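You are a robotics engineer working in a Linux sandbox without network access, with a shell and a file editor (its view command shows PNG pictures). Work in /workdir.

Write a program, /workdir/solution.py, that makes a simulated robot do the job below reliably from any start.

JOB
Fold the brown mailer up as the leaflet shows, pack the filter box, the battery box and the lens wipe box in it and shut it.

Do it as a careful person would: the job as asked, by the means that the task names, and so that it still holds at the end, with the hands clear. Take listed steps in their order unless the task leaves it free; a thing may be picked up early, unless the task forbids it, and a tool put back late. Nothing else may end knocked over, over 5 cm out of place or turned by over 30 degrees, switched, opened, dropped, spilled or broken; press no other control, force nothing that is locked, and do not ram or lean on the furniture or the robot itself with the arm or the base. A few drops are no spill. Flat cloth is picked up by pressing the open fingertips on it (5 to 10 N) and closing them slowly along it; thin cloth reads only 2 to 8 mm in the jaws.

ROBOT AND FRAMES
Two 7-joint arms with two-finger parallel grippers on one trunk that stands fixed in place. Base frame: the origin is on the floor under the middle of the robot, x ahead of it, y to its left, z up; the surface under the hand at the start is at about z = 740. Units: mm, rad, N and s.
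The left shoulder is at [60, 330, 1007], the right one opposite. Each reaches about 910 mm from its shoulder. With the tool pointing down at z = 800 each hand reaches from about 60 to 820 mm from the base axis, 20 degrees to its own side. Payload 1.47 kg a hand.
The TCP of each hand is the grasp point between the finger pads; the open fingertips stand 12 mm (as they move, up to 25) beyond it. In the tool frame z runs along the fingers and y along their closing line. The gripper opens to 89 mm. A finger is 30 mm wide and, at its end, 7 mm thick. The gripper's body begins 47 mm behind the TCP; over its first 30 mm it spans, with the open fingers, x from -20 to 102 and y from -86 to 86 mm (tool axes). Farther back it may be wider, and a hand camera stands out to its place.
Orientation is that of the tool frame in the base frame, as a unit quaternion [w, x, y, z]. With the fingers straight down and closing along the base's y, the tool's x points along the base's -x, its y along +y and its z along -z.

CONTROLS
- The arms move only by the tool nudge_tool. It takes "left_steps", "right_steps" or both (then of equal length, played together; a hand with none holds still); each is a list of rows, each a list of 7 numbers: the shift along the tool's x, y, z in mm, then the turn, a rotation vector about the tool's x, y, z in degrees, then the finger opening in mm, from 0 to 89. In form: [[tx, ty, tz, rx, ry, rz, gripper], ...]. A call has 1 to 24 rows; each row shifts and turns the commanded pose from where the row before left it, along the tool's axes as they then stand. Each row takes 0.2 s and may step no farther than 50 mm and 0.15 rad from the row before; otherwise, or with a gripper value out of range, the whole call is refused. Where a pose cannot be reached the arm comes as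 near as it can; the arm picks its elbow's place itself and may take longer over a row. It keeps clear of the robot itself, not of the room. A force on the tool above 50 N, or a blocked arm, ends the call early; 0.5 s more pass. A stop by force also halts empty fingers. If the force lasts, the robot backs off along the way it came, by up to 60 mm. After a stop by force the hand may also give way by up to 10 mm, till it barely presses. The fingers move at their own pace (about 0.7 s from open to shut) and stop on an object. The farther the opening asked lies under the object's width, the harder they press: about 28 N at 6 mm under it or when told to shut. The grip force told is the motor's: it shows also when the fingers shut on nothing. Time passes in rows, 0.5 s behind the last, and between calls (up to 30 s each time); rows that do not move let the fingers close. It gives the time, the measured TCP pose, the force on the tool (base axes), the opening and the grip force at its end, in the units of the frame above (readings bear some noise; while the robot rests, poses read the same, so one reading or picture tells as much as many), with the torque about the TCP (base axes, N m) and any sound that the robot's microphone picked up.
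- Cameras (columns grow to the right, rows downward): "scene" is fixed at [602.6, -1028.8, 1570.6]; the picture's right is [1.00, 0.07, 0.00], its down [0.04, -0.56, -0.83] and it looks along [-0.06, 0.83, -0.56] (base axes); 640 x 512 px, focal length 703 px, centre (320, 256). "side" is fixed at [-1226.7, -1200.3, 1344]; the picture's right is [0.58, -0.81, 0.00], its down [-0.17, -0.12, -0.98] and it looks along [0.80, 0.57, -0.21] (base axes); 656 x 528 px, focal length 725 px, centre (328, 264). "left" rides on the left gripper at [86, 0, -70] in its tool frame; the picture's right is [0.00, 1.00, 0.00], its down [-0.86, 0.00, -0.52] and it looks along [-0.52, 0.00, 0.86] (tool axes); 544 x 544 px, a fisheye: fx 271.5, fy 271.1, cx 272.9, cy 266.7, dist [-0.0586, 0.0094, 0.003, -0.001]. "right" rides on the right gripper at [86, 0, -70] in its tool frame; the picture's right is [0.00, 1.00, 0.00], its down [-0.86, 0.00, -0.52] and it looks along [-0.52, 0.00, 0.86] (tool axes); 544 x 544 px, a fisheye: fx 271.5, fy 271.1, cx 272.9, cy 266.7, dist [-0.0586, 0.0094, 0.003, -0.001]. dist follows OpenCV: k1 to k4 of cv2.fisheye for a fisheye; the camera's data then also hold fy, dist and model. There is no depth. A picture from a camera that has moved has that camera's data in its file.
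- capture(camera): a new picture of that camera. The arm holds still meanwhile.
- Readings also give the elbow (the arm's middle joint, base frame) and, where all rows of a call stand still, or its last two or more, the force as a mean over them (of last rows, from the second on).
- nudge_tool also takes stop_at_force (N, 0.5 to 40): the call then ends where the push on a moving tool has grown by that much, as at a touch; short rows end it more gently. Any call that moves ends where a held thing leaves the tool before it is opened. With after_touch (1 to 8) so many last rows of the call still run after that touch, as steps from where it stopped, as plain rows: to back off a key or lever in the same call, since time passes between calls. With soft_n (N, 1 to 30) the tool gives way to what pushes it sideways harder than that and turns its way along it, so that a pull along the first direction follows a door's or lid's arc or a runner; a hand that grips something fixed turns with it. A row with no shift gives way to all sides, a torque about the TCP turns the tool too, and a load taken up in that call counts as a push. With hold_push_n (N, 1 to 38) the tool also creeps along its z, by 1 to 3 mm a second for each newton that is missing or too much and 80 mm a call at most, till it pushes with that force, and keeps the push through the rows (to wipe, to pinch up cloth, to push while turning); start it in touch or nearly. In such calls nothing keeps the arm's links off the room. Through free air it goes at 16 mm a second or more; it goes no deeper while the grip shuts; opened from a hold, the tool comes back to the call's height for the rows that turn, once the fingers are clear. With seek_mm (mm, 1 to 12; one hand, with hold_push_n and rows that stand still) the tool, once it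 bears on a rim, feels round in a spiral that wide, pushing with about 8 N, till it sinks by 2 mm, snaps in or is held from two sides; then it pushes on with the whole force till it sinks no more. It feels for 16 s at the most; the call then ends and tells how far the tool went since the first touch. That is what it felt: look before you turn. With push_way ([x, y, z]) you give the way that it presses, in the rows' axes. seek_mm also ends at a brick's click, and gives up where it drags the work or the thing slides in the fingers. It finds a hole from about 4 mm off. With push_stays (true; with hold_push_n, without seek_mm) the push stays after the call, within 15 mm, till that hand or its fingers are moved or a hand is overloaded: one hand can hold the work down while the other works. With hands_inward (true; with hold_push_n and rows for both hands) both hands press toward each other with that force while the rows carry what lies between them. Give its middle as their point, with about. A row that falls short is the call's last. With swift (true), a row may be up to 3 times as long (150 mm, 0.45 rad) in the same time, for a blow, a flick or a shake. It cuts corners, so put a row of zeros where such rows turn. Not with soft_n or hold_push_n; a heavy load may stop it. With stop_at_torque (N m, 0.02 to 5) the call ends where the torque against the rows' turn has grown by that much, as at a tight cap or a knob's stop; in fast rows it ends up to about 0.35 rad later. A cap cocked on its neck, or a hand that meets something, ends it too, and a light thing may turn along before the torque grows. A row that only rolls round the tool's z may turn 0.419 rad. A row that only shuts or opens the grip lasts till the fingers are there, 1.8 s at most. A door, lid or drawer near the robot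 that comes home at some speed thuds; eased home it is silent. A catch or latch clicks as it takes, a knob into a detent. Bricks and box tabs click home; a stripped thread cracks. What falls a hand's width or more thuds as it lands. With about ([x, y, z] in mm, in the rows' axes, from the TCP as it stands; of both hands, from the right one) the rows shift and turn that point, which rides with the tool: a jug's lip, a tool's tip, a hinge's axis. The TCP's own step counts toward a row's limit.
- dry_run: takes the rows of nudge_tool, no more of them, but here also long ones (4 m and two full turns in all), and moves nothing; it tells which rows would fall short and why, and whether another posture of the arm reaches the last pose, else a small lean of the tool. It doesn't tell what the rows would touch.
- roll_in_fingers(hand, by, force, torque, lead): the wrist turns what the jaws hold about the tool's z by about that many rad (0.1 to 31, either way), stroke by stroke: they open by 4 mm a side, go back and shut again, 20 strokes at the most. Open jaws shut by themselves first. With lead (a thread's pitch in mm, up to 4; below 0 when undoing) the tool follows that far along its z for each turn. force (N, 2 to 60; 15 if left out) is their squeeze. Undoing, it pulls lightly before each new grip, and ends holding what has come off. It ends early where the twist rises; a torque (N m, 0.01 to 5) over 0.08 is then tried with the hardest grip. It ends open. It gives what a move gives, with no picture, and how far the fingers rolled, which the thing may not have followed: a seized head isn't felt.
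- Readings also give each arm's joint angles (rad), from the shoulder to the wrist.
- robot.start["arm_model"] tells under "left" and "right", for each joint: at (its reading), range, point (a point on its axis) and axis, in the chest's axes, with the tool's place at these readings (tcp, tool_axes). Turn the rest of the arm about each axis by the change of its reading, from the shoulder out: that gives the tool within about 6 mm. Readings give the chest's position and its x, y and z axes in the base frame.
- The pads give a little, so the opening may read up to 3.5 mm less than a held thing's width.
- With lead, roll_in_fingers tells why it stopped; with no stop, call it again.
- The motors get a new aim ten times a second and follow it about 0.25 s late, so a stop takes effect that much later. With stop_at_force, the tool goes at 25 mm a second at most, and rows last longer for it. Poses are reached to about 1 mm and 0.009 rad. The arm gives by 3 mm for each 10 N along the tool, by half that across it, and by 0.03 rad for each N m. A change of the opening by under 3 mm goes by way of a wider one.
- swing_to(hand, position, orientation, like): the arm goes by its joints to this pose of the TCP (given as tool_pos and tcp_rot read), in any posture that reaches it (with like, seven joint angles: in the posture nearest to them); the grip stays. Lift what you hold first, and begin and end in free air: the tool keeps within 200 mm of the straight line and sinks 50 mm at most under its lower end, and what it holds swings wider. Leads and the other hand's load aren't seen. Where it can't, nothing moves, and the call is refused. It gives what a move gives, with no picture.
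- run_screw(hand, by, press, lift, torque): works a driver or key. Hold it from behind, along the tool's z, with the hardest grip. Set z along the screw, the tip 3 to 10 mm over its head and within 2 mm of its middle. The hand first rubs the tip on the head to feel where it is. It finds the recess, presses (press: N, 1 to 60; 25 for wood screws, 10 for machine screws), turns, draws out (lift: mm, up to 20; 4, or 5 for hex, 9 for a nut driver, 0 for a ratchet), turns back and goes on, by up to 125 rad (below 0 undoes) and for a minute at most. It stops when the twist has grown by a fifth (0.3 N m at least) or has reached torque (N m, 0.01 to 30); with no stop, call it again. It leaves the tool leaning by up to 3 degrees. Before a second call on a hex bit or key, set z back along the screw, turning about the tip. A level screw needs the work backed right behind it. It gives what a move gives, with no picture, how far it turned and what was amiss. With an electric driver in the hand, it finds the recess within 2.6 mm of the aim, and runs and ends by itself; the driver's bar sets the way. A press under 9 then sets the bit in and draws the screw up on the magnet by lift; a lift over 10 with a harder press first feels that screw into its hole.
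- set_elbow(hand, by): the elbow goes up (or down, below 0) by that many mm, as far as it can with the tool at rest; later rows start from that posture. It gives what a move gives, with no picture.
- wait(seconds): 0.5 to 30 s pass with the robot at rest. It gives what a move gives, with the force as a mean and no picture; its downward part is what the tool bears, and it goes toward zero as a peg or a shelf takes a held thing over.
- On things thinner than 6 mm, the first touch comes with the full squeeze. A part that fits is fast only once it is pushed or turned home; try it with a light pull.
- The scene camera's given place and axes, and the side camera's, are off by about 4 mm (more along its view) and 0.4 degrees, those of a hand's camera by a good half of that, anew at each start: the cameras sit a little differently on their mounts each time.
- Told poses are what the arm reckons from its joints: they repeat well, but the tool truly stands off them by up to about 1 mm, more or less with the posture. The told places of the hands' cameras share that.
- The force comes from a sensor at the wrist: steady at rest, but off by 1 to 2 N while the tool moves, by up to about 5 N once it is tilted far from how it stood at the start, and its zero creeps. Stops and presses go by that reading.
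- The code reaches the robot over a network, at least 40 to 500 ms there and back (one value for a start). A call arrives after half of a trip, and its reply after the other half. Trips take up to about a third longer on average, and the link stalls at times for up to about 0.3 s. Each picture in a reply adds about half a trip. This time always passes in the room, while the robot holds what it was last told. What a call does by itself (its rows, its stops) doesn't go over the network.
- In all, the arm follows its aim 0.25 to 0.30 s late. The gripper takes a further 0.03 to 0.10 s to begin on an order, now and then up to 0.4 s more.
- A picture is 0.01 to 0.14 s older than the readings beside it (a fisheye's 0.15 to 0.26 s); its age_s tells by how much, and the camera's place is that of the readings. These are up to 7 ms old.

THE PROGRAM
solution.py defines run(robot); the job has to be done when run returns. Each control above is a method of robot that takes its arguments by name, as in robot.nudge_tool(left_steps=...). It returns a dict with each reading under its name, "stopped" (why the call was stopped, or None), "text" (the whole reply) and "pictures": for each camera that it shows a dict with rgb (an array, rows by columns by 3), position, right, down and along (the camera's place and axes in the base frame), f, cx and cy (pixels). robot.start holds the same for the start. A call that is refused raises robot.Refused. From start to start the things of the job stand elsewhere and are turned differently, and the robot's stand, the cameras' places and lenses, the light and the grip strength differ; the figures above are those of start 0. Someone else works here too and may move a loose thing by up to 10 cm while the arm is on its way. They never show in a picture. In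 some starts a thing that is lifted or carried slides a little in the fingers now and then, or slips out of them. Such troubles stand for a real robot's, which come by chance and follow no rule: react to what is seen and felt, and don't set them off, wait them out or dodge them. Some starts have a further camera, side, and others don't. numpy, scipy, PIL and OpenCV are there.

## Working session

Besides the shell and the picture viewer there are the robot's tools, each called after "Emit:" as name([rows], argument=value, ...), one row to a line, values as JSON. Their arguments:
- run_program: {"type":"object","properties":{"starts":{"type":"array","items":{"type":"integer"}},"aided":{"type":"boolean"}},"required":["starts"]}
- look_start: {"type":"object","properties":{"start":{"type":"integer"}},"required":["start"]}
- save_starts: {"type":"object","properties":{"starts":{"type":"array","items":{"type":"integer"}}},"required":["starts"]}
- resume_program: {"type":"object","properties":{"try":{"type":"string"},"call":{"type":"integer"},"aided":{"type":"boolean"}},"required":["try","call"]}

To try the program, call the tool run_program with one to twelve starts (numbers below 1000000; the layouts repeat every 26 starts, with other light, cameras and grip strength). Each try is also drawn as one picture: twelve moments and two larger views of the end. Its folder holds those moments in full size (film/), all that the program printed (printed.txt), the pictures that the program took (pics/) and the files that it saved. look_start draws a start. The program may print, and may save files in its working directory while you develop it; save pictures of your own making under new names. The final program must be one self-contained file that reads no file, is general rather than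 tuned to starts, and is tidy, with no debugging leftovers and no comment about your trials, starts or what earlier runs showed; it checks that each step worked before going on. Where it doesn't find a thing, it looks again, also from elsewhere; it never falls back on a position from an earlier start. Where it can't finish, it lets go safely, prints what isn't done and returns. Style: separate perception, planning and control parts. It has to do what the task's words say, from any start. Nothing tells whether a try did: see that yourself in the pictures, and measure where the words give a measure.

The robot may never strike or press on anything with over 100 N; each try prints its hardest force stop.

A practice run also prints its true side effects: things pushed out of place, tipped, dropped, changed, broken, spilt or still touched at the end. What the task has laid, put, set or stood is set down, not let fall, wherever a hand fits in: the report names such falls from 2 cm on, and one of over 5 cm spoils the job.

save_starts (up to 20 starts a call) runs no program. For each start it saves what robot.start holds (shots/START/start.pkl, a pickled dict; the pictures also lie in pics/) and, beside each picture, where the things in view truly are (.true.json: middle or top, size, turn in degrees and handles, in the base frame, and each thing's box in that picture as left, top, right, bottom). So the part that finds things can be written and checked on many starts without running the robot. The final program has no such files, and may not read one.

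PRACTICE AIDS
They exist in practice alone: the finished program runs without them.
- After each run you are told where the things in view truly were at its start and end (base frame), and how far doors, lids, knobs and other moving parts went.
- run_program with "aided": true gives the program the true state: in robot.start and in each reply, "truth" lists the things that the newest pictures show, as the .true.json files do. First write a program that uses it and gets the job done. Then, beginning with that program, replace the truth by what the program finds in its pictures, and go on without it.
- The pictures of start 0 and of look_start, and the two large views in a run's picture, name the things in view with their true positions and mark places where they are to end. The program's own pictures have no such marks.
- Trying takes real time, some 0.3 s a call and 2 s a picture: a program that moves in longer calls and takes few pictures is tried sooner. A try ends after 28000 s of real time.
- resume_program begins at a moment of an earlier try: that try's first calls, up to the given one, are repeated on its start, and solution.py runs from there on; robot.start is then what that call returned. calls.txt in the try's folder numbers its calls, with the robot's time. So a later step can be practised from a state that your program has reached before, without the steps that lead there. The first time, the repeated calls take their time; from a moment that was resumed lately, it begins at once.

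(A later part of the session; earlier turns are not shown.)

Emit:
resume_program(try="029_start8", call=132, aided=true)

```text
start 8: the program ran to its end; ended at 359 s after 34 calls; force stops 0; side effects: none; picture: runs/033_start8/film.png
truly, at the start (base frame, mm): brown mailer middle [519.0, -3.0, 741.0], turned -88.0 degrees; filter box middle [422.0, 283.0, 748.0], turned 164.0 degrees; brown mailer inside top [523.0, -2.0, 743.0], turned -88.0 degrees; battery box middle [412.0, -294.0, 751.0], turned -157.0 degrees; lens wipe box middle [686.0, -254.0, 749.0], turned 56.0 degrees; brown mailer right inner wall middle [526.0, -202.0, 741.0], turned to 0.0 degrees (shut 90.0, open 0.0); brown mailer right wall top middle [525.0, -167.0, 741.0], turned to 0.0 degrees (shut 90.0, open 0.0); brown mailer right front ear middle [432.0, -128.0, 741.0], turned to -0.0 degrees (shut 90.0, open 0.0); brown mailer right outer wall middle [524.0, -133.0, 741.0], turned to 0.0 degrees (shut 90.0, open 0.0); brown mailer right back ear middle [615.0, -122.0, 741.0], turned to 0.0 degrees (shut 90.0, open 0.0); brown mailer left front ear middle [423.0, 116.0, 741.0], turned to -0.0 degrees (shut 90.0, open 0.0); brown mailer front wall middle [426.0, -6.0, 741.0], turned to 0.0 degrees (shut 90.0, open 0.0); brown mailer left outer wall middle [515.0, 127.0, 741.0], turned to 0.0 degrees (shut 90.0, open 0.0); brown mailer left wall top middle [513.0, 162.0, 741.0], turned to 0.0 degrees (shut 90.0, open 0.0); brown mailer left inner wall middle [512.0, 196.0, 741.0], turned to 0.0 degrees (shut 90.0, open 0.0); brown mailer right lid wing middle [708.0, -106.0, 741.0], turned to 0.0 degrees (shut 90.0, open 0.0)
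truly, at the end (base frame, mm): brown mailer middle [413.0, -121.0, 801.0], turned -54.0 degrees; filter box middle [422.0, 283.0, 748.0], turned 164.0 degrees; brown mailer inside top [415.0, -119.0, 798.0], turned -54.0 degrees; battery box middle [412.0, -294.0, 751.0], turned -157.0 degrees; lens wipe box middle [686.0, -254.0, 749.0], turned 56.0 degrees; brown mailer front wall middle [424.0, -113.0, 874.0], turned to 80.3 degrees (shut 90.0, open 0.0); brown mailer right front ear middle [490.0, -186.0, 848.0], turned to 85.3 degrees (shut 90.0, open 0.0); brown mailer right outer wall middle [502.0, -203.0, 807.0], turned to 50.5 degrees (shut 90.0, open 0.0); brown mailer right wall top middle [536.0, -203.0, 814.0], turned to 31.3 degrees (shut 90.0, open 0.0); brown mailer right inner wall middle [530.0, -172.0, 818.0], turned to 78.7 degrees (shut 90.0, open 0.0); brown mailer left front ear middle [373.0, -25.0, 849.0], turned to 77.2 degrees (shut 90.0, open 0.0); brown mailer right back ear middle [509.0, -174.0, 769.0], turned to 81.5 degrees (shut 90.0, open 0.0); brown mailer left inner wall middle [299.0, 42.0, 802.0], turned to 1.1 degrees (shut 90.0, open 0.0); brown mailer left outer wall middle [337.0, -15.0, 801.0], turned to 0.9 degrees (shut 90.0, open 0.0); brown mailer left wall top middle [317.0, 13.0, 801.0], turned to 1.1 degrees (shut 90.0, open 0.0); brown mailer back wall middle [452.0, -93.0, 742.0], turned to 75.3 degrees (shut 90.0, open 0.0)
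truly, parts that move: brown mailer right inner wall turns from 90 (shut) to 0 (open) degrees: 0 at the start, 0 to 140.2 on the way, 78.7 at the end; brown mailer right wall top turns from 90 (shut) to 0 (open) degrees: 0 at the start, 0 to 60.5 on the way, 31.3 at the end; brown mailer right front ear turns from 90 (shut) to 0 (open) degrees: -0 at the start, -0 to 90.2 on the way, 85.3 at the end; brown mailer right outer wall turns from 90 (shut) to 0 (open) degrees: 0 at the start, 0 to 90.5 on the way, 50.5 at the end; brown mailer right back ear turns from 90 (shut) to 0 (open) degrees: 0 at the start, 0 to 90.2 on the way, 81.5 at the end; brown mailer left front ear turns from 90 (shut) to 0 (open) degrees: -0 at the start, -0 to 84.7 on the way, 77.2 at the end; brown mailer front wall turns from 90 (shut) to 0 (open) degrees: 0 at the start, 0 to 92.2 on the way, 80.3 at the end; brown mailer left outer wall turns from 90 (shut) to 0 (open) degrees: 0 at the start, 0 to 0.9 on the way, 0.9 at the end
315.8 over [ 1.2  2.6 -0.1] | Lbe=81 Lfe=85 Rbe=90 Rfe=90 Rin=72 Rout=90 Rtop=16 ~516,-9,741_y-86
329.5 pinch 19.5 [-2.4 -4.7 19.8] | Lbe=80 Lfe=83 Rin=136 Rlidw=-3 Rtop=22 ~516,-10,741_y-86
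331.7 let go 15.2 [ 7.1 -3.8 18.5] | Rin=130 Rtop=38 b=91 f=92 lid=-1 ~517,-10,758_y-86 t10
333.8 light 15.2 [1.2 1.7 0.5] | Rin=129 Rlidw=-1 b=90 f=89 ~518,-11,757_y-86 t9
335.4 pressed 14.9 [-0.6  1.1  4. ] [99.2 -3.6 42.3] | Rin=125 Rtop=48 ~516,-5,767_y-85 t15
338.2 pinch 9.2 [ 0.1  0.8 -2.7] | Lfe=77 Rin=121 Rtop=58 ~514,-6,783_y-84 t23
339.1 light 9.2 [-0.   1.1 -2.7] | ~514,-6,783_y-84 t23
340.2 pressed 9.2 [ 1.5 -2.8 11.6] [101.4  -3.6  40. ] | Rin=120 Rtop=59 ~516,-7,780_y-85 t23
342.0 pinch 9.2 [0.2 0.4 4.2] | Rtop=60 ~516,-7,779_y-85 t23
343.2 light 9.2 [ 0.4  1.2 -1.5] | ~516,-7,779_y-85 t23
344.4 pressed 9.2 [ 2.1 -5.9 21.3] [100.9  -2.5  39. ] | Rin=119 ~516,-7,780_y-84 t23
346.2 pinch 9.2 [ 1.2 -2.4 15. ] | ~517,-7,780_y-84 t23
350.0 rolled | Lbe=78 Rbe=82 Rfe=85 Rin=79 Rout=51 Rtop=31 b=76 f=80 ~414,-120,804_y-54 t77
    Lfe=77 Lin=1 Ltop=1 Rbe=82 Rfe=85 Rin=79 Rout=50 Rtop=31 b=75 f=80 ~413,-121,801 y-54 t76
```

```bash
cd /workdir && ls && wc -l src/*.py dev/*.py
```

```text
dev
pics
runs
shots
solution.py
src
start0
  102 src/a_geom.py
  106 src/b_model.py
   16 src/c_see.py
  182 src/d_plan.py
  118 src/e_control.py
  166 src/f_job.py
   26 dev/cam.py
    7 dev/crop.py
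   40 dev/e1.py
   50 dev/hook.py
   77 dev/lib0.py
   14 dev/mont.py
   90 dev/view.py
   16 dev/x1.py
    8 dev/x2.py
 1018 total
```

```bash
cd /workdir && cat src/a_geom.py src/b_model.py src/c_see.py
```

```text
"""Folds the brown mailer, packs the three small boxes in it and shuts it.

Parts: geometry and models, perception, planning, control, and the job itself.
Lengths are in mm, forces in N, angles in degrees (joint angles in rad).
"""
import math

import cv2
import numpy as np
from scipy.optimize import least_squares
from scipy.spatial.transform import Rotation

# ---------------------------------------------------------------------------
# Geometry
# ---------------------------------------------------------------------------

HANDS = ("left", "right")
SIDE = {"left": -1.0, "right": 1.0}
END = {"front": -1.0, "back": 1.0}
OTHER = {"left": "right", "right": "left"}
X, Y, Z = np.eye(3)


class Trouble(Exception):
    """A step did not work and could not be put right."""


def vec(*values):
    return np.array(values, float)


def unit(v):
    return v / np.linalg.norm(v)


def sin(angle):
    return math.sin(math.radians(angle))


def cos(angle):
    return math.cos(math.radians(angle))


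def wrap(angle, period=360.0):
    return (angle + period / 2) % period - period / 2


def ramp(t, ts, values):
    return float(np.interp(t, ts, values))


def spin(axis, angle):
    """Rotation matrix about a unit axis."""
    x, y, z = axis
    k = np.array([[0, -z, y], [z, 0, -x], [-y, x, 0]])
    return np.eye(3) + sin(angle) * k + (1 - cos(angle)) * k @ k


def pose(position=(0, 0, 0), rotation=None):
    m = np.eye(4)
    m[:3, 3] = position
    if rotation is not None:
        m[:3, :3] = rotation
    return m


def about(point, axis, angle):
    """The motion that turns space about a line."""
    r = spin(axis, angle)
    return pose(np.asarray(point) - r @ point, r)


def inverse(m):
    return pose(-m[:3, :3].T @ m[:3, 3], m[:3, :3].T)


def carry(m, points):
    return np.asarray(points, float) @ m[:3, :3].T + m[:3, 3]


def rotvec(r):
    return Rotation.from_matrix(r).as_rotvec()


def blend(a, b, t):
    turn = Rotation.from_rotvec(t * rotvec(a[:3, :3].T @ b[:3, :3])).as_matrix()
    return pose(a[:3, 3] + t * (b[:3, 3] - a[:3, 3]), a[:3, :3] @ turn)


def apart(a, b):
    """Distance and angle between two poses."""
    return (float(np.linalg.norm(a[:3, 3] - b[:3, 3])),
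            math.degrees(np.linalg.norm(rotvec(a[:3, :3].T @ b[:3, :3]))))


def flat_pose(x, y, yaw, z):
    return pose((x, y, z), spin(Z, yaw))


def yaw_of(m):
    return math.degrees(math.atan2(m[1, 0], m[0, 0]))


# ---------------------------------------------------------------------------
# Models: the mailer, the gripper, the arm
# ---------------------------------------------------------------------------
# The mailer's frame lies on the table under the middle of its floor: x toward its
# right side wall, y toward its lid.

OPEN = 89.0
SIDE_STIFFNESS, END_STIFFNESS = 1.4, 3.3
CARD = 3.0
MID = CARD / 2
FLOOR_X, FLOOR_Y, WALL = 98.3, 61.5, 63.0
EAR_X, EAR_END = 95.0, 151.5
ROLL_X, INNER_X, INNER_END = 161.5, 168.3, 229.5
LID_Y, TUCK_Y, TUCK_END = 124.4, 244.2, 301.0
WING_X, WING_END = 87.0, 141.0


def mirrored(points):
    return [(-x, y) for x, y in reversed(points)]


def build_panels():
    """name: (parent, point on the crease, its axis, outline when flat)."""
    notch = [(11 * cos(a), -LID_Y + 11 * sin(a)) for a in (180, 135, 90, 45, 0)]
    tuck = [(83, TUCK_Y), (83, 283), (80.5, 292), (74, 298.5), (65, TUCK_END)]
    panels = {
        "floor": (None, None, None, [(-FLOOR_X, -FLOOR_Y), (FLOOR_X, -FLOOR_Y),
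                                     (FLOOR_X, FLOOR_Y), (-FLOOR_X, FLOOR_Y)]),
        "front": ("floor", (0, -FLOOR_Y), -X, [(-EAR_X, -FLOOR_Y), (-EAR_X, -LID_Y), *notch,
                                               (EAR_X, -LID_Y), (EAR_X, -FLOOR_Y)]),
        "back": ("floor", (0, FLOOR_Y), X, [(-EAR_X, FLOOR_Y), (EAR_X, FLOOR_Y),
                                            (EAR_X, LID_Y), (-EAR_X, LID_Y)]),
        "lid": ("back", (0, LID_Y), X, [(-WING_X, LID_Y), (WING_X, LID_Y),
                                        (WING_X, TUCK_Y), (-WING_X, TUCK_Y)]),
        "tuck": ("lid", (0, TUCK_Y), X, tuck + mirrored(tuck)),
    }
    ear = [(EAR_X, 63.5), (148, 64), (EAR_END, 68), (EAR_END, 107), (127, 120), (EAR_X, 123)]
    wing = [(WING_X, 126), (100, 129), (112, 138), (124, 152), (WING_END, 180),
            (WING_END, 219), (WING_X, 237)]
    right = {
        "back ear": ("back", EAR_X, ear),
        "front ear": ("front", EAR_X, [(x, -y) for x, y in reversed(ear)]),
        "wing": ("lid", WING_X, wing),
        "outer": ("floor", FLOOR_X, [(FLOOR_X, -62.5), (ROLL_X, -62.5), (ROLL_X, 62.5), (FLOOR_X, 62.5)]),
        "top": ("{} outer", ROLL_X, [(ROLL_X, -58.5), (INNER_X, -58.5), (INNER_X, 58.5), (ROLL_X, 58.5)]),
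        "inner": ("{} top", INNER_X, [(INNER_X, -58.5), (INNER_END, -55.3), (INNER_END, 55.3), (INNER_X, 58.5)]),
    }
    for hand, s in SIDE.items():
        for name, (parent, x, outline) in right.items():
            panels[f"{hand} {name}"] = (parent.format(hand), (s * x, 0), -s * Y,
                                        outline if s > 0 else mirrored(outline))
    return panels


PANELS = build_panels()


def panel_pose(name, folds):
    """The motion that takes a panel from flat to where these crease angles put it."""
    parent, point, axis, _ = PANELS[name]
    if parent is None:
        return np.eye(4)
    return panel_pose(parent, folds) @ about(vec(*point, MID), axis, folds.get(name, 0.0))


def tip_reach(opening):
    """How far the fingertips stand beyond the TCP."""
    return math.sqrt(55.0 ** 2 - (opening / 2 - 9.0) ** 2) - 30.0


class Arm:
    """Kinematics of one arm, in the base frame."""

    def __init__(self, start, hand):
        model = start["arm_model"][hand]
        chest = pose(start["chest position"], np.array(start["chest axes"], float).T)
        self.zero = np.array(model["at"])
        self.low, self.high = np.array(model["range"]).T
        self.points = carry(chest, model["point"])
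        self.axes = np.array([unit(chest[:3, :3] @ a) for a in model["axis"]])
        turn = Rotation.from_matrix(np.array(model["tool_axes"]).T).as_matrix()
        self.tool = chest @ pose(model["tcp"], turn)

    def forward(self, joints):
        """The tool's pose, the joints' places and their axes."""
        m, points, axes = np.eye(4), [], []
        for point, axis, turn in zip(self.points, self.axes, np.degrees(joints - self.zero)):
            points.append(m[:3, :3] @ point + m[:3, 3])
            axes.append(m[:3, :3] @ axis)
            m = m @ about(point, axis, turn)
        return m @ self.tool, np.array(points), np.array(axes)

    def solve(self, goal, joints, rounds=40):
        """The nearest joint angles that reach a pose, and by how much they miss it."""
        joints = np.array(joints, float)
        for _ in range(rounds):
            tool, points, axes = self.forward(joints)
            miss = np.r_[goal[:3, 3] - tool[:3, 3], 200 * rotvec(goal[:3, :3] @ tool[:3, :3].T)]
            if np.linalg.norm(miss) < 0.3:
                break
            jac = np.vstack([np.cross(axes, tool[:3, 3] - points).T, 200 * axes.T])
            step = jac.T @ np.linalg.solve(jac @ jac.T + 25 * np.eye(6), miss)
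            joints = np.clip(joints + step * min(1.0, 0.4 / np.abs(step).max()), self.low, self.high)
        return joints, float(np.linalg.norm(miss))

# ---------------------------------------------------------------------------
# Perception
# ---------------------------------------------------------------------------

class Camera:
    """One picture with its lens and its place."""

    def __init__(self, picture):
        self.rgb = picture["rgb"]
        self.place = np.array(picture["position"], float)
        self.axes = np.array([picture["right"], picture["down"], picture["along"]], float)
        self.focal = vec(picture["f"], picture.get("fy", picture["f"]))
        self.centre = vec(picture["cx"], picture["cy"])
        self.bend = picture["dist"] if picture.get("model") == "fisheye" else None
```

```bash
cd /workdir && cat src/d_plan.py src/e_control.py
```

```text
# ---------------------------------------------------------------------------
# Planning
# ---------------------------------------------------------------------------
# A path is a list of (tool pose, opening). Paths for the mailer are in the mailer's frame.

CRUISE = 330.0
ELBOW_LIMIT = 385.0


def tool_pose(tip, back, camera, opening=0.0):
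    """The tool with the middle between its fingertips at tip and its body toward back."""
    z = -unit(back)
    x = unit(camera - z * (camera @ z))
    return pose(tip - z * tip_reach(opening), np.column_stack([x, np.cross(z, x), z]))


def shifted(m, shift):
    return pose(m[:3, 3] + shift, m[:3, :3])


def resting(m):
    """The pose raised until the corners of the shut fingertips are as high as their middle was."""
    return shifted(m, (15 * abs(m[2, 0]) + 5 * abs(m[2, 1])) * Z)


def drawn_back(m, distance):
    return shifted(m, -distance * m[:3, 2])


def upright(m, height):
    """The pose over this one at that height, with the tool pointing down."""
    axis = np.cross(m[:3, 2], -Z)
    lean = math.degrees(math.atan2(np.linalg.norm(axis), -m[2, 2]))
    turn = spin(unit(axis), lean) if lean > 1e-3 else np.eye(3)
    return pose((m[0, 3], m[1, 3], height), turn @ m[:3, :3])


def steps_along(poses, step=60.0, turn=15.0):
    dense = [poses[0]]
    for goal in poses[1:]:
        begin = dense[-1]
        distance, angle = apart(begin, goal)
        count = round(max(distance / step, angle / turn))
        dense += [blend(begin, goal, i / count) for i in range(1, count + 1)]
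    return dense


def strain(arm, joints, poses):
    """How badly an arm that starts at these joint angles would follow the poses."""
    worst = 0.0
    for goal in poses:
        after, miss = arm.solve(goal, joints, 12)
        margin = np.minimum(after - arm.low, arm.high - after).min()
        outward = arm.forward(after)[1][2:, 1].max()
        worst = max(worst, miss + 10 * max(0.0, 0.25 - margin) + 0.05 * max(0.0, outward - ELBOW_LIMIT)
                    + 4 * max(0.0, np.abs(after - joints).max() - 0.4) + 0.1 * abs(after[2]))
        joints = after
    return worst


def best_posture(arm, poses):
    """Joint angles at the first pose from which the arm follows the rest best, and their strain."""
    poses, options = steps_along(poses), []
    for twist in (0.0, -0.5, 0.5, -1.0, 1.0):
        for roll in (-2.0, 0.0, 2.0):
            joints, miss = arm.solve(poses[0], [0.6 - twist, 0.0, twist, 1.8, 0.0, 1.3, roll])
            if miss < 1.0 and all(np.abs(joints - known).max() > 0.2 for _, known in options):
                options.append((strain(arm, joints, poses), joints))
    if not options:
        return None, math.inf
    cost, joints = min(options, key=lambda option: option[0])
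    return joints, cost


class Crease:
    """A crease seen along its axis: places and tool poses at a radius and an angle from it."""

    def __init__(self, name, folds=None, along=0.0):
        parent, point, axis, outline = PANELS[name]
        out = np.cross(Z, axis)
        self.reach = max((vec(*corner, 0) - vec(*point, 0)) @ out for corner in outline)
        m = panel_pose(parent, folds or {})
        self.point = carry(m, vec(*point, MID) + along * np.abs(axis))
        self.axis, self.out, self.up = (m[:3, :3] @ v for v in (axis, out, Z))

    def heading(self, angle):
        return cos(angle) * self.out + sin(angle) * self.up

    def at(self, radius, angle):
        return self.point + radius * self.heading(angle)

    def tool(self, tip, angle, camera, opening):
        return tool_pose(tip, self.heading(angle), camera, opening), opening

    def finger(self, tip, angle, camera, opening):
        """The tool with the pad of its outer finger ending at tip."""
        return self.tool(tip + self.heading(angle + 90) * opening / 2, angle, camera, opening)


LIFT_OPENING = 40.0
LIFT_LEAN = 82.0
OVERLAP = 19.0


def lifting_path(crease, camera, drop):
    """Raises a flat panel by the friction of a pad that bears on its edge, and lets it spring back."""
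    stops = [(-5, 5), (-5, 15), (-4.5, 30), (-4, 45), (-3.5, 60), (-3, 72), (-2, 55), (10, 42)]
    return [crease.finger(crease.at(crease.reach + r, a) - drop * Z, LIFT_LEAN, camera, LIFT_OPENING)
            for r, a in stops]


def shovel_path(crease, camera, lean):
    """Gets the outer finger under a slightly raised panel and takes it up until both lie parallel."""
    def under(angle, depth, gap):
        edge = crease.at(crease.reach, angle) - gap * crease.heading(lean + 90)
        return crease.finger(edge - depth * crease.heading(lean), lean, camera, LIFT_OPENING)
    return [under(33, -10, 13), under(33, OVERLAP - 3, 11), under(35, OVERLAP, 0),
            under((35 + lean) / 2, OVERLAP, 0), under(lean, OVERLAP, 0)]


def ear_grasp(wall, wall_angle, ear_angle, opening=0.0):
    """The right hand on a wall's right ear, slanted so that it keeps off the table."""
    end, ear = END[wall], f"right {wall} ear"
    flat = tool_pose(vec(EAR_X + 36, end * (FLOOR_Y + 32), MID), vec(cos(29), end * sin(29), 0), end * Y, opening)
    return panel_pose(ear, {wall: wall_angle, ear: ear_angle}) @ flat, opening


def wall_path(wall):
    """Overbends a wall by its ear, which has to lie flat by the time the wall is upright."""
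    up = [(angle, ramp(angle, (0, 90), (60, 0))) for angle in (10, 20, 30, 45, 60, 75, 90, 105, 120, 138)]
    down = [(115, 0), (90, 0), (82, 12)]
    return [ear_grasp(wall, *angles) for angles in up], [ear_grasp(wall, *angles) for angles in down]


def ear_path(hand, wall):
    """Sweeps an ear inward with the shut fingers, low down and from under the lid's wing."""
    mirror = vec(SIDE[hand], END[wall], 1)
    inward = -0.25 if wall == "back" else -0.05
    stops = [((146, 92), (0.75, 0.3)), ((146, 60), (0.8, 0.1)), ((133, 40), (0.75, 0.6 * inward)),
             ((113, 29), (0.55, inward)), ((94, 29), (0.3, inward)), ((80, 41), (0.2, inward))]
    path = [(tool_pose(mirror * (*tip, 20), mirror * (*lean, 1), mirror * X), 0.0) for tip, lean in stops]
    return [(drawn_back(path[0][0], 70), 0.0)] + path, path[-2:-5:-1]


def squaring_path(hand):
    """A finger on the top edge of each ear draws the front and the back wall upright."""
    side = SIDE[hand]
    stops = [(100, 66), (68, 66), (63, 58), (60, 50), (57, 42), (54, 34), (51, 28), (38, 28)]
    return [(tool_pose(vec(side * 98, 0, z), vec(0, -0.06, 1), side * X, opening), opening) for z, opening in stops]


def roll_folds(hand, outer, top, inner):
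    return {f"{hand} outer": outer, f"{hand} top": top, f"{hand} inner": inner}


def inner_grasp(hand, outer, inner, opening=0.0):
    side = SIDE[hand]
    flat = tool_pose(vec(side * (INNER_END - OVERLAP), 0, MID), side * X, Y, opening)
    return panel_pose(f"{hand} inner", roll_folds(hand, outer, 8, inner)) @ flat, opening


def side_path(hand):
    """Stands an outer wall up by its inner wall."""
    up = [(15, 54), (30, 41), (45, 28), (60, 16), (72, 7), (82, 0)]
    return [inner_grasp(hand, *angles) for angles in up], [inner_grasp(hand, *a) for a in ((65, 14), (48, 28))]


def straddle(hand, inner, outer):
    """The tool with its two pads ending at these places (outward, up) over a side wall."""
    a, b = (vec(SIDE[hand] * x, 7, z) for x, z in (inner, outer))
    opening, tilt = float(np.linalg.norm(b - a)), 34
    back = unit(SIDE[hand] * np.cross(b - a, Y))
    return tool_pose((a + b) / 2 + 15 * sin(tilt) * back, cos(tilt) * back - sin(tilt) * Y, Y, opening), opening


def roll_path(hand):
    """One finger pushes the inner wall over, the other backs the outer wall, and they close on both."""
    over = [(215, 130), (208, 80), (175, 80), (140, 100), (103, 107), (80, 105), (68, 98), (59, 86), (55, 73)]
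    path = [straddle(hand, (x, z), (x + 45, z - 43)) for x, z in over]
    down = [(55.5, 65), (57, 58), (60, 51), (64, 45), (68, 40), (72, 33), (76, 27), (80, 22), (85, 18), (90, 16)]
    return path, [straddle(hand, (x, z), (100, min(30, z))) for x, z in down]

# ---------------------------------------------------------------------------
# Control
# ---------------------------------------------------------------------------

SLIPPED = "left the tool"


class Body:
    """The two arms: their readings, and moves given as tool poses in the base frame."""

    def __init__(self, robot):
        self.robot = robot
        self.reading = robot.start
        self.arms = {hand: Arm(robot.start, hand) for hand in HANDS}
        self.aim = {hand: self.pose(hand) for hand in HANDS}
        self.opening = {hand: min(OPEN, self.width(hand)) for hand in HANDS}

    def pose(self, hand):
        w, x, y, z = self.reading[hand + "_tcp_rot"]
        return pose(self.reading[hand + "_tool_pos"], Rotation.from_quat([x, y, z, w]).as_matrix())

    def force(self, hand):
        return np.array(self.reading[hand + "_force"], float)

    def torque(self, hand):
        return np.array(self.reading[hand + "_torque"], float)

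    def width(self, hand):
        return float(self.reading[hand + "_width"])

    def joints(self, hand):
        return np.array(self.reading[hand + "_joint angles"], float)

    def picture(self, camera):
        return Camera(self.robot.capture(camera=camera)["pictures"][camera])

    def wait(self, seconds=0.5):
        self.reading = self.robot.wait(seconds=seconds)

    def rows(self, paths, step, turn):
        """Cuts the paths (hand: [(pose, opening), ...]) into rows that are played together."""
        rows = {hand: [] for hand in paths}
        for stops in zip(*paths.values()):
            gaps = [apart(self.aim[hand], goal) for hand, (goal, _) in zip(paths, stops)]
            count = max(1, math.ceil(max(max(d / step, a / turn) for d, a in gaps) - 1e-6))
            for hand, (goal, opening) in zip(paths, stops):
                begin = self.aim[hand]
                if opening is not None:
                    self.opening[hand] = float(min(OPEN, max(0.0, opening)))
                for i in range(1, count + 1):
                    now = blend(begin, goal, i / count)
                    change = inverse(self.aim[hand]) @ now
                    rows[hand].append([*map(float, change[:3, 3]),
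                                       *map(float, np.degrees(rotvec(change[:3, :3]))), self.opening[hand]])
                    self.aim[hand] = now
        return rows

    def move(self, paths, step=40.0, turn=8.0, **options):
        """Plays the paths. Returns why the move was stopped, or None."""
        rows = self.rows(paths, step, turn)
        count = len(next(iter(rows.values())))
        size = math.ceil(count / math.ceil(count / 24))
        for first in range(0, count, size):
            steps = {hand + "_steps": rows[hand][first:first + size] for hand in rows}
            self.reading = self.robot.nudge_tool(**steps, **options)
            if self.reading["stopped"]:
                break
        if self.reading["stopped"] or "hold_push_n" in options:
            for hand in paths:
                self.aim[hand] = self.pose(hand)
        return self.reading["stopped"]

    def go(self, hand, path, **options):
        """A move of one hand that is not meant to be stopped."""
        self.together({hand: path}, **options)

    def together(self, paths, **options):
        stopped = self.move(paths, **options)
        if stopped:
            raise Trouble(f"a move was stopped: {stopped}")

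    def work(self, hand, path, **options):
        """A move in which card may come and go between the fingers."""
        for stop in path:
            for _ in range(4):
                stopped = self.move({hand: [stop]}, **options)
                if not stopped:
                    break
                if SLIPPED not in stopped:
                    raise Trouble(f"a move was stopped: {stopped}")

    def touch(self, hand, goal, force=3.0, step=2.0):
        """Moves toward a pose until the hand feels something. Tells whether it did."""
        return bool(self.move({hand: [(goal, None)]}, step=step, stop_at_force=force))

    def grip(self, hand, opening):
        self.work(hand, [(self.aim[hand], opening)])

    def press(self, hand, force):
        """From a touch, presses straight down and keeps it up. The arm would give outward under the load."""
        inward = unit((self.arms[hand].points[0] - self.aim[hand][:3, 3]) * (1, 1, 0))
        self.go(hand, [(shifted(self.aim[hand], force * (0.27 * inward - 0.5 * Z)), None)], step=3)
        self.bear_down(hand, force, 4, push_stays=True)

    def bear_down(self, hand, force, rows, **options):
        self.move({hand: [(self.aim[hand], None)] * rows}, hold_push_n=force,
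                push_way=[float(v) for v in -self.aim[hand][2, :3]], **options)

    def swing(self, hand, goal, joints):
        x, y, z, w = Rotation.from_matrix(goal[:3, :3]).as_quat()
        self.reading = self.robot.swing_to(hand=hand, position=[float(v) for v in goal[:3, 3]],
                                           orientation=[float(v) for v in (w, x, y, z)],
                                           like=[float(v) for v in joints])
        self.aim[hand] = self.pose(hand)
        if self.reading["stopped"]:
            raise Trouble(f"a swing was stopped: {self.reading['stopped']}")
```

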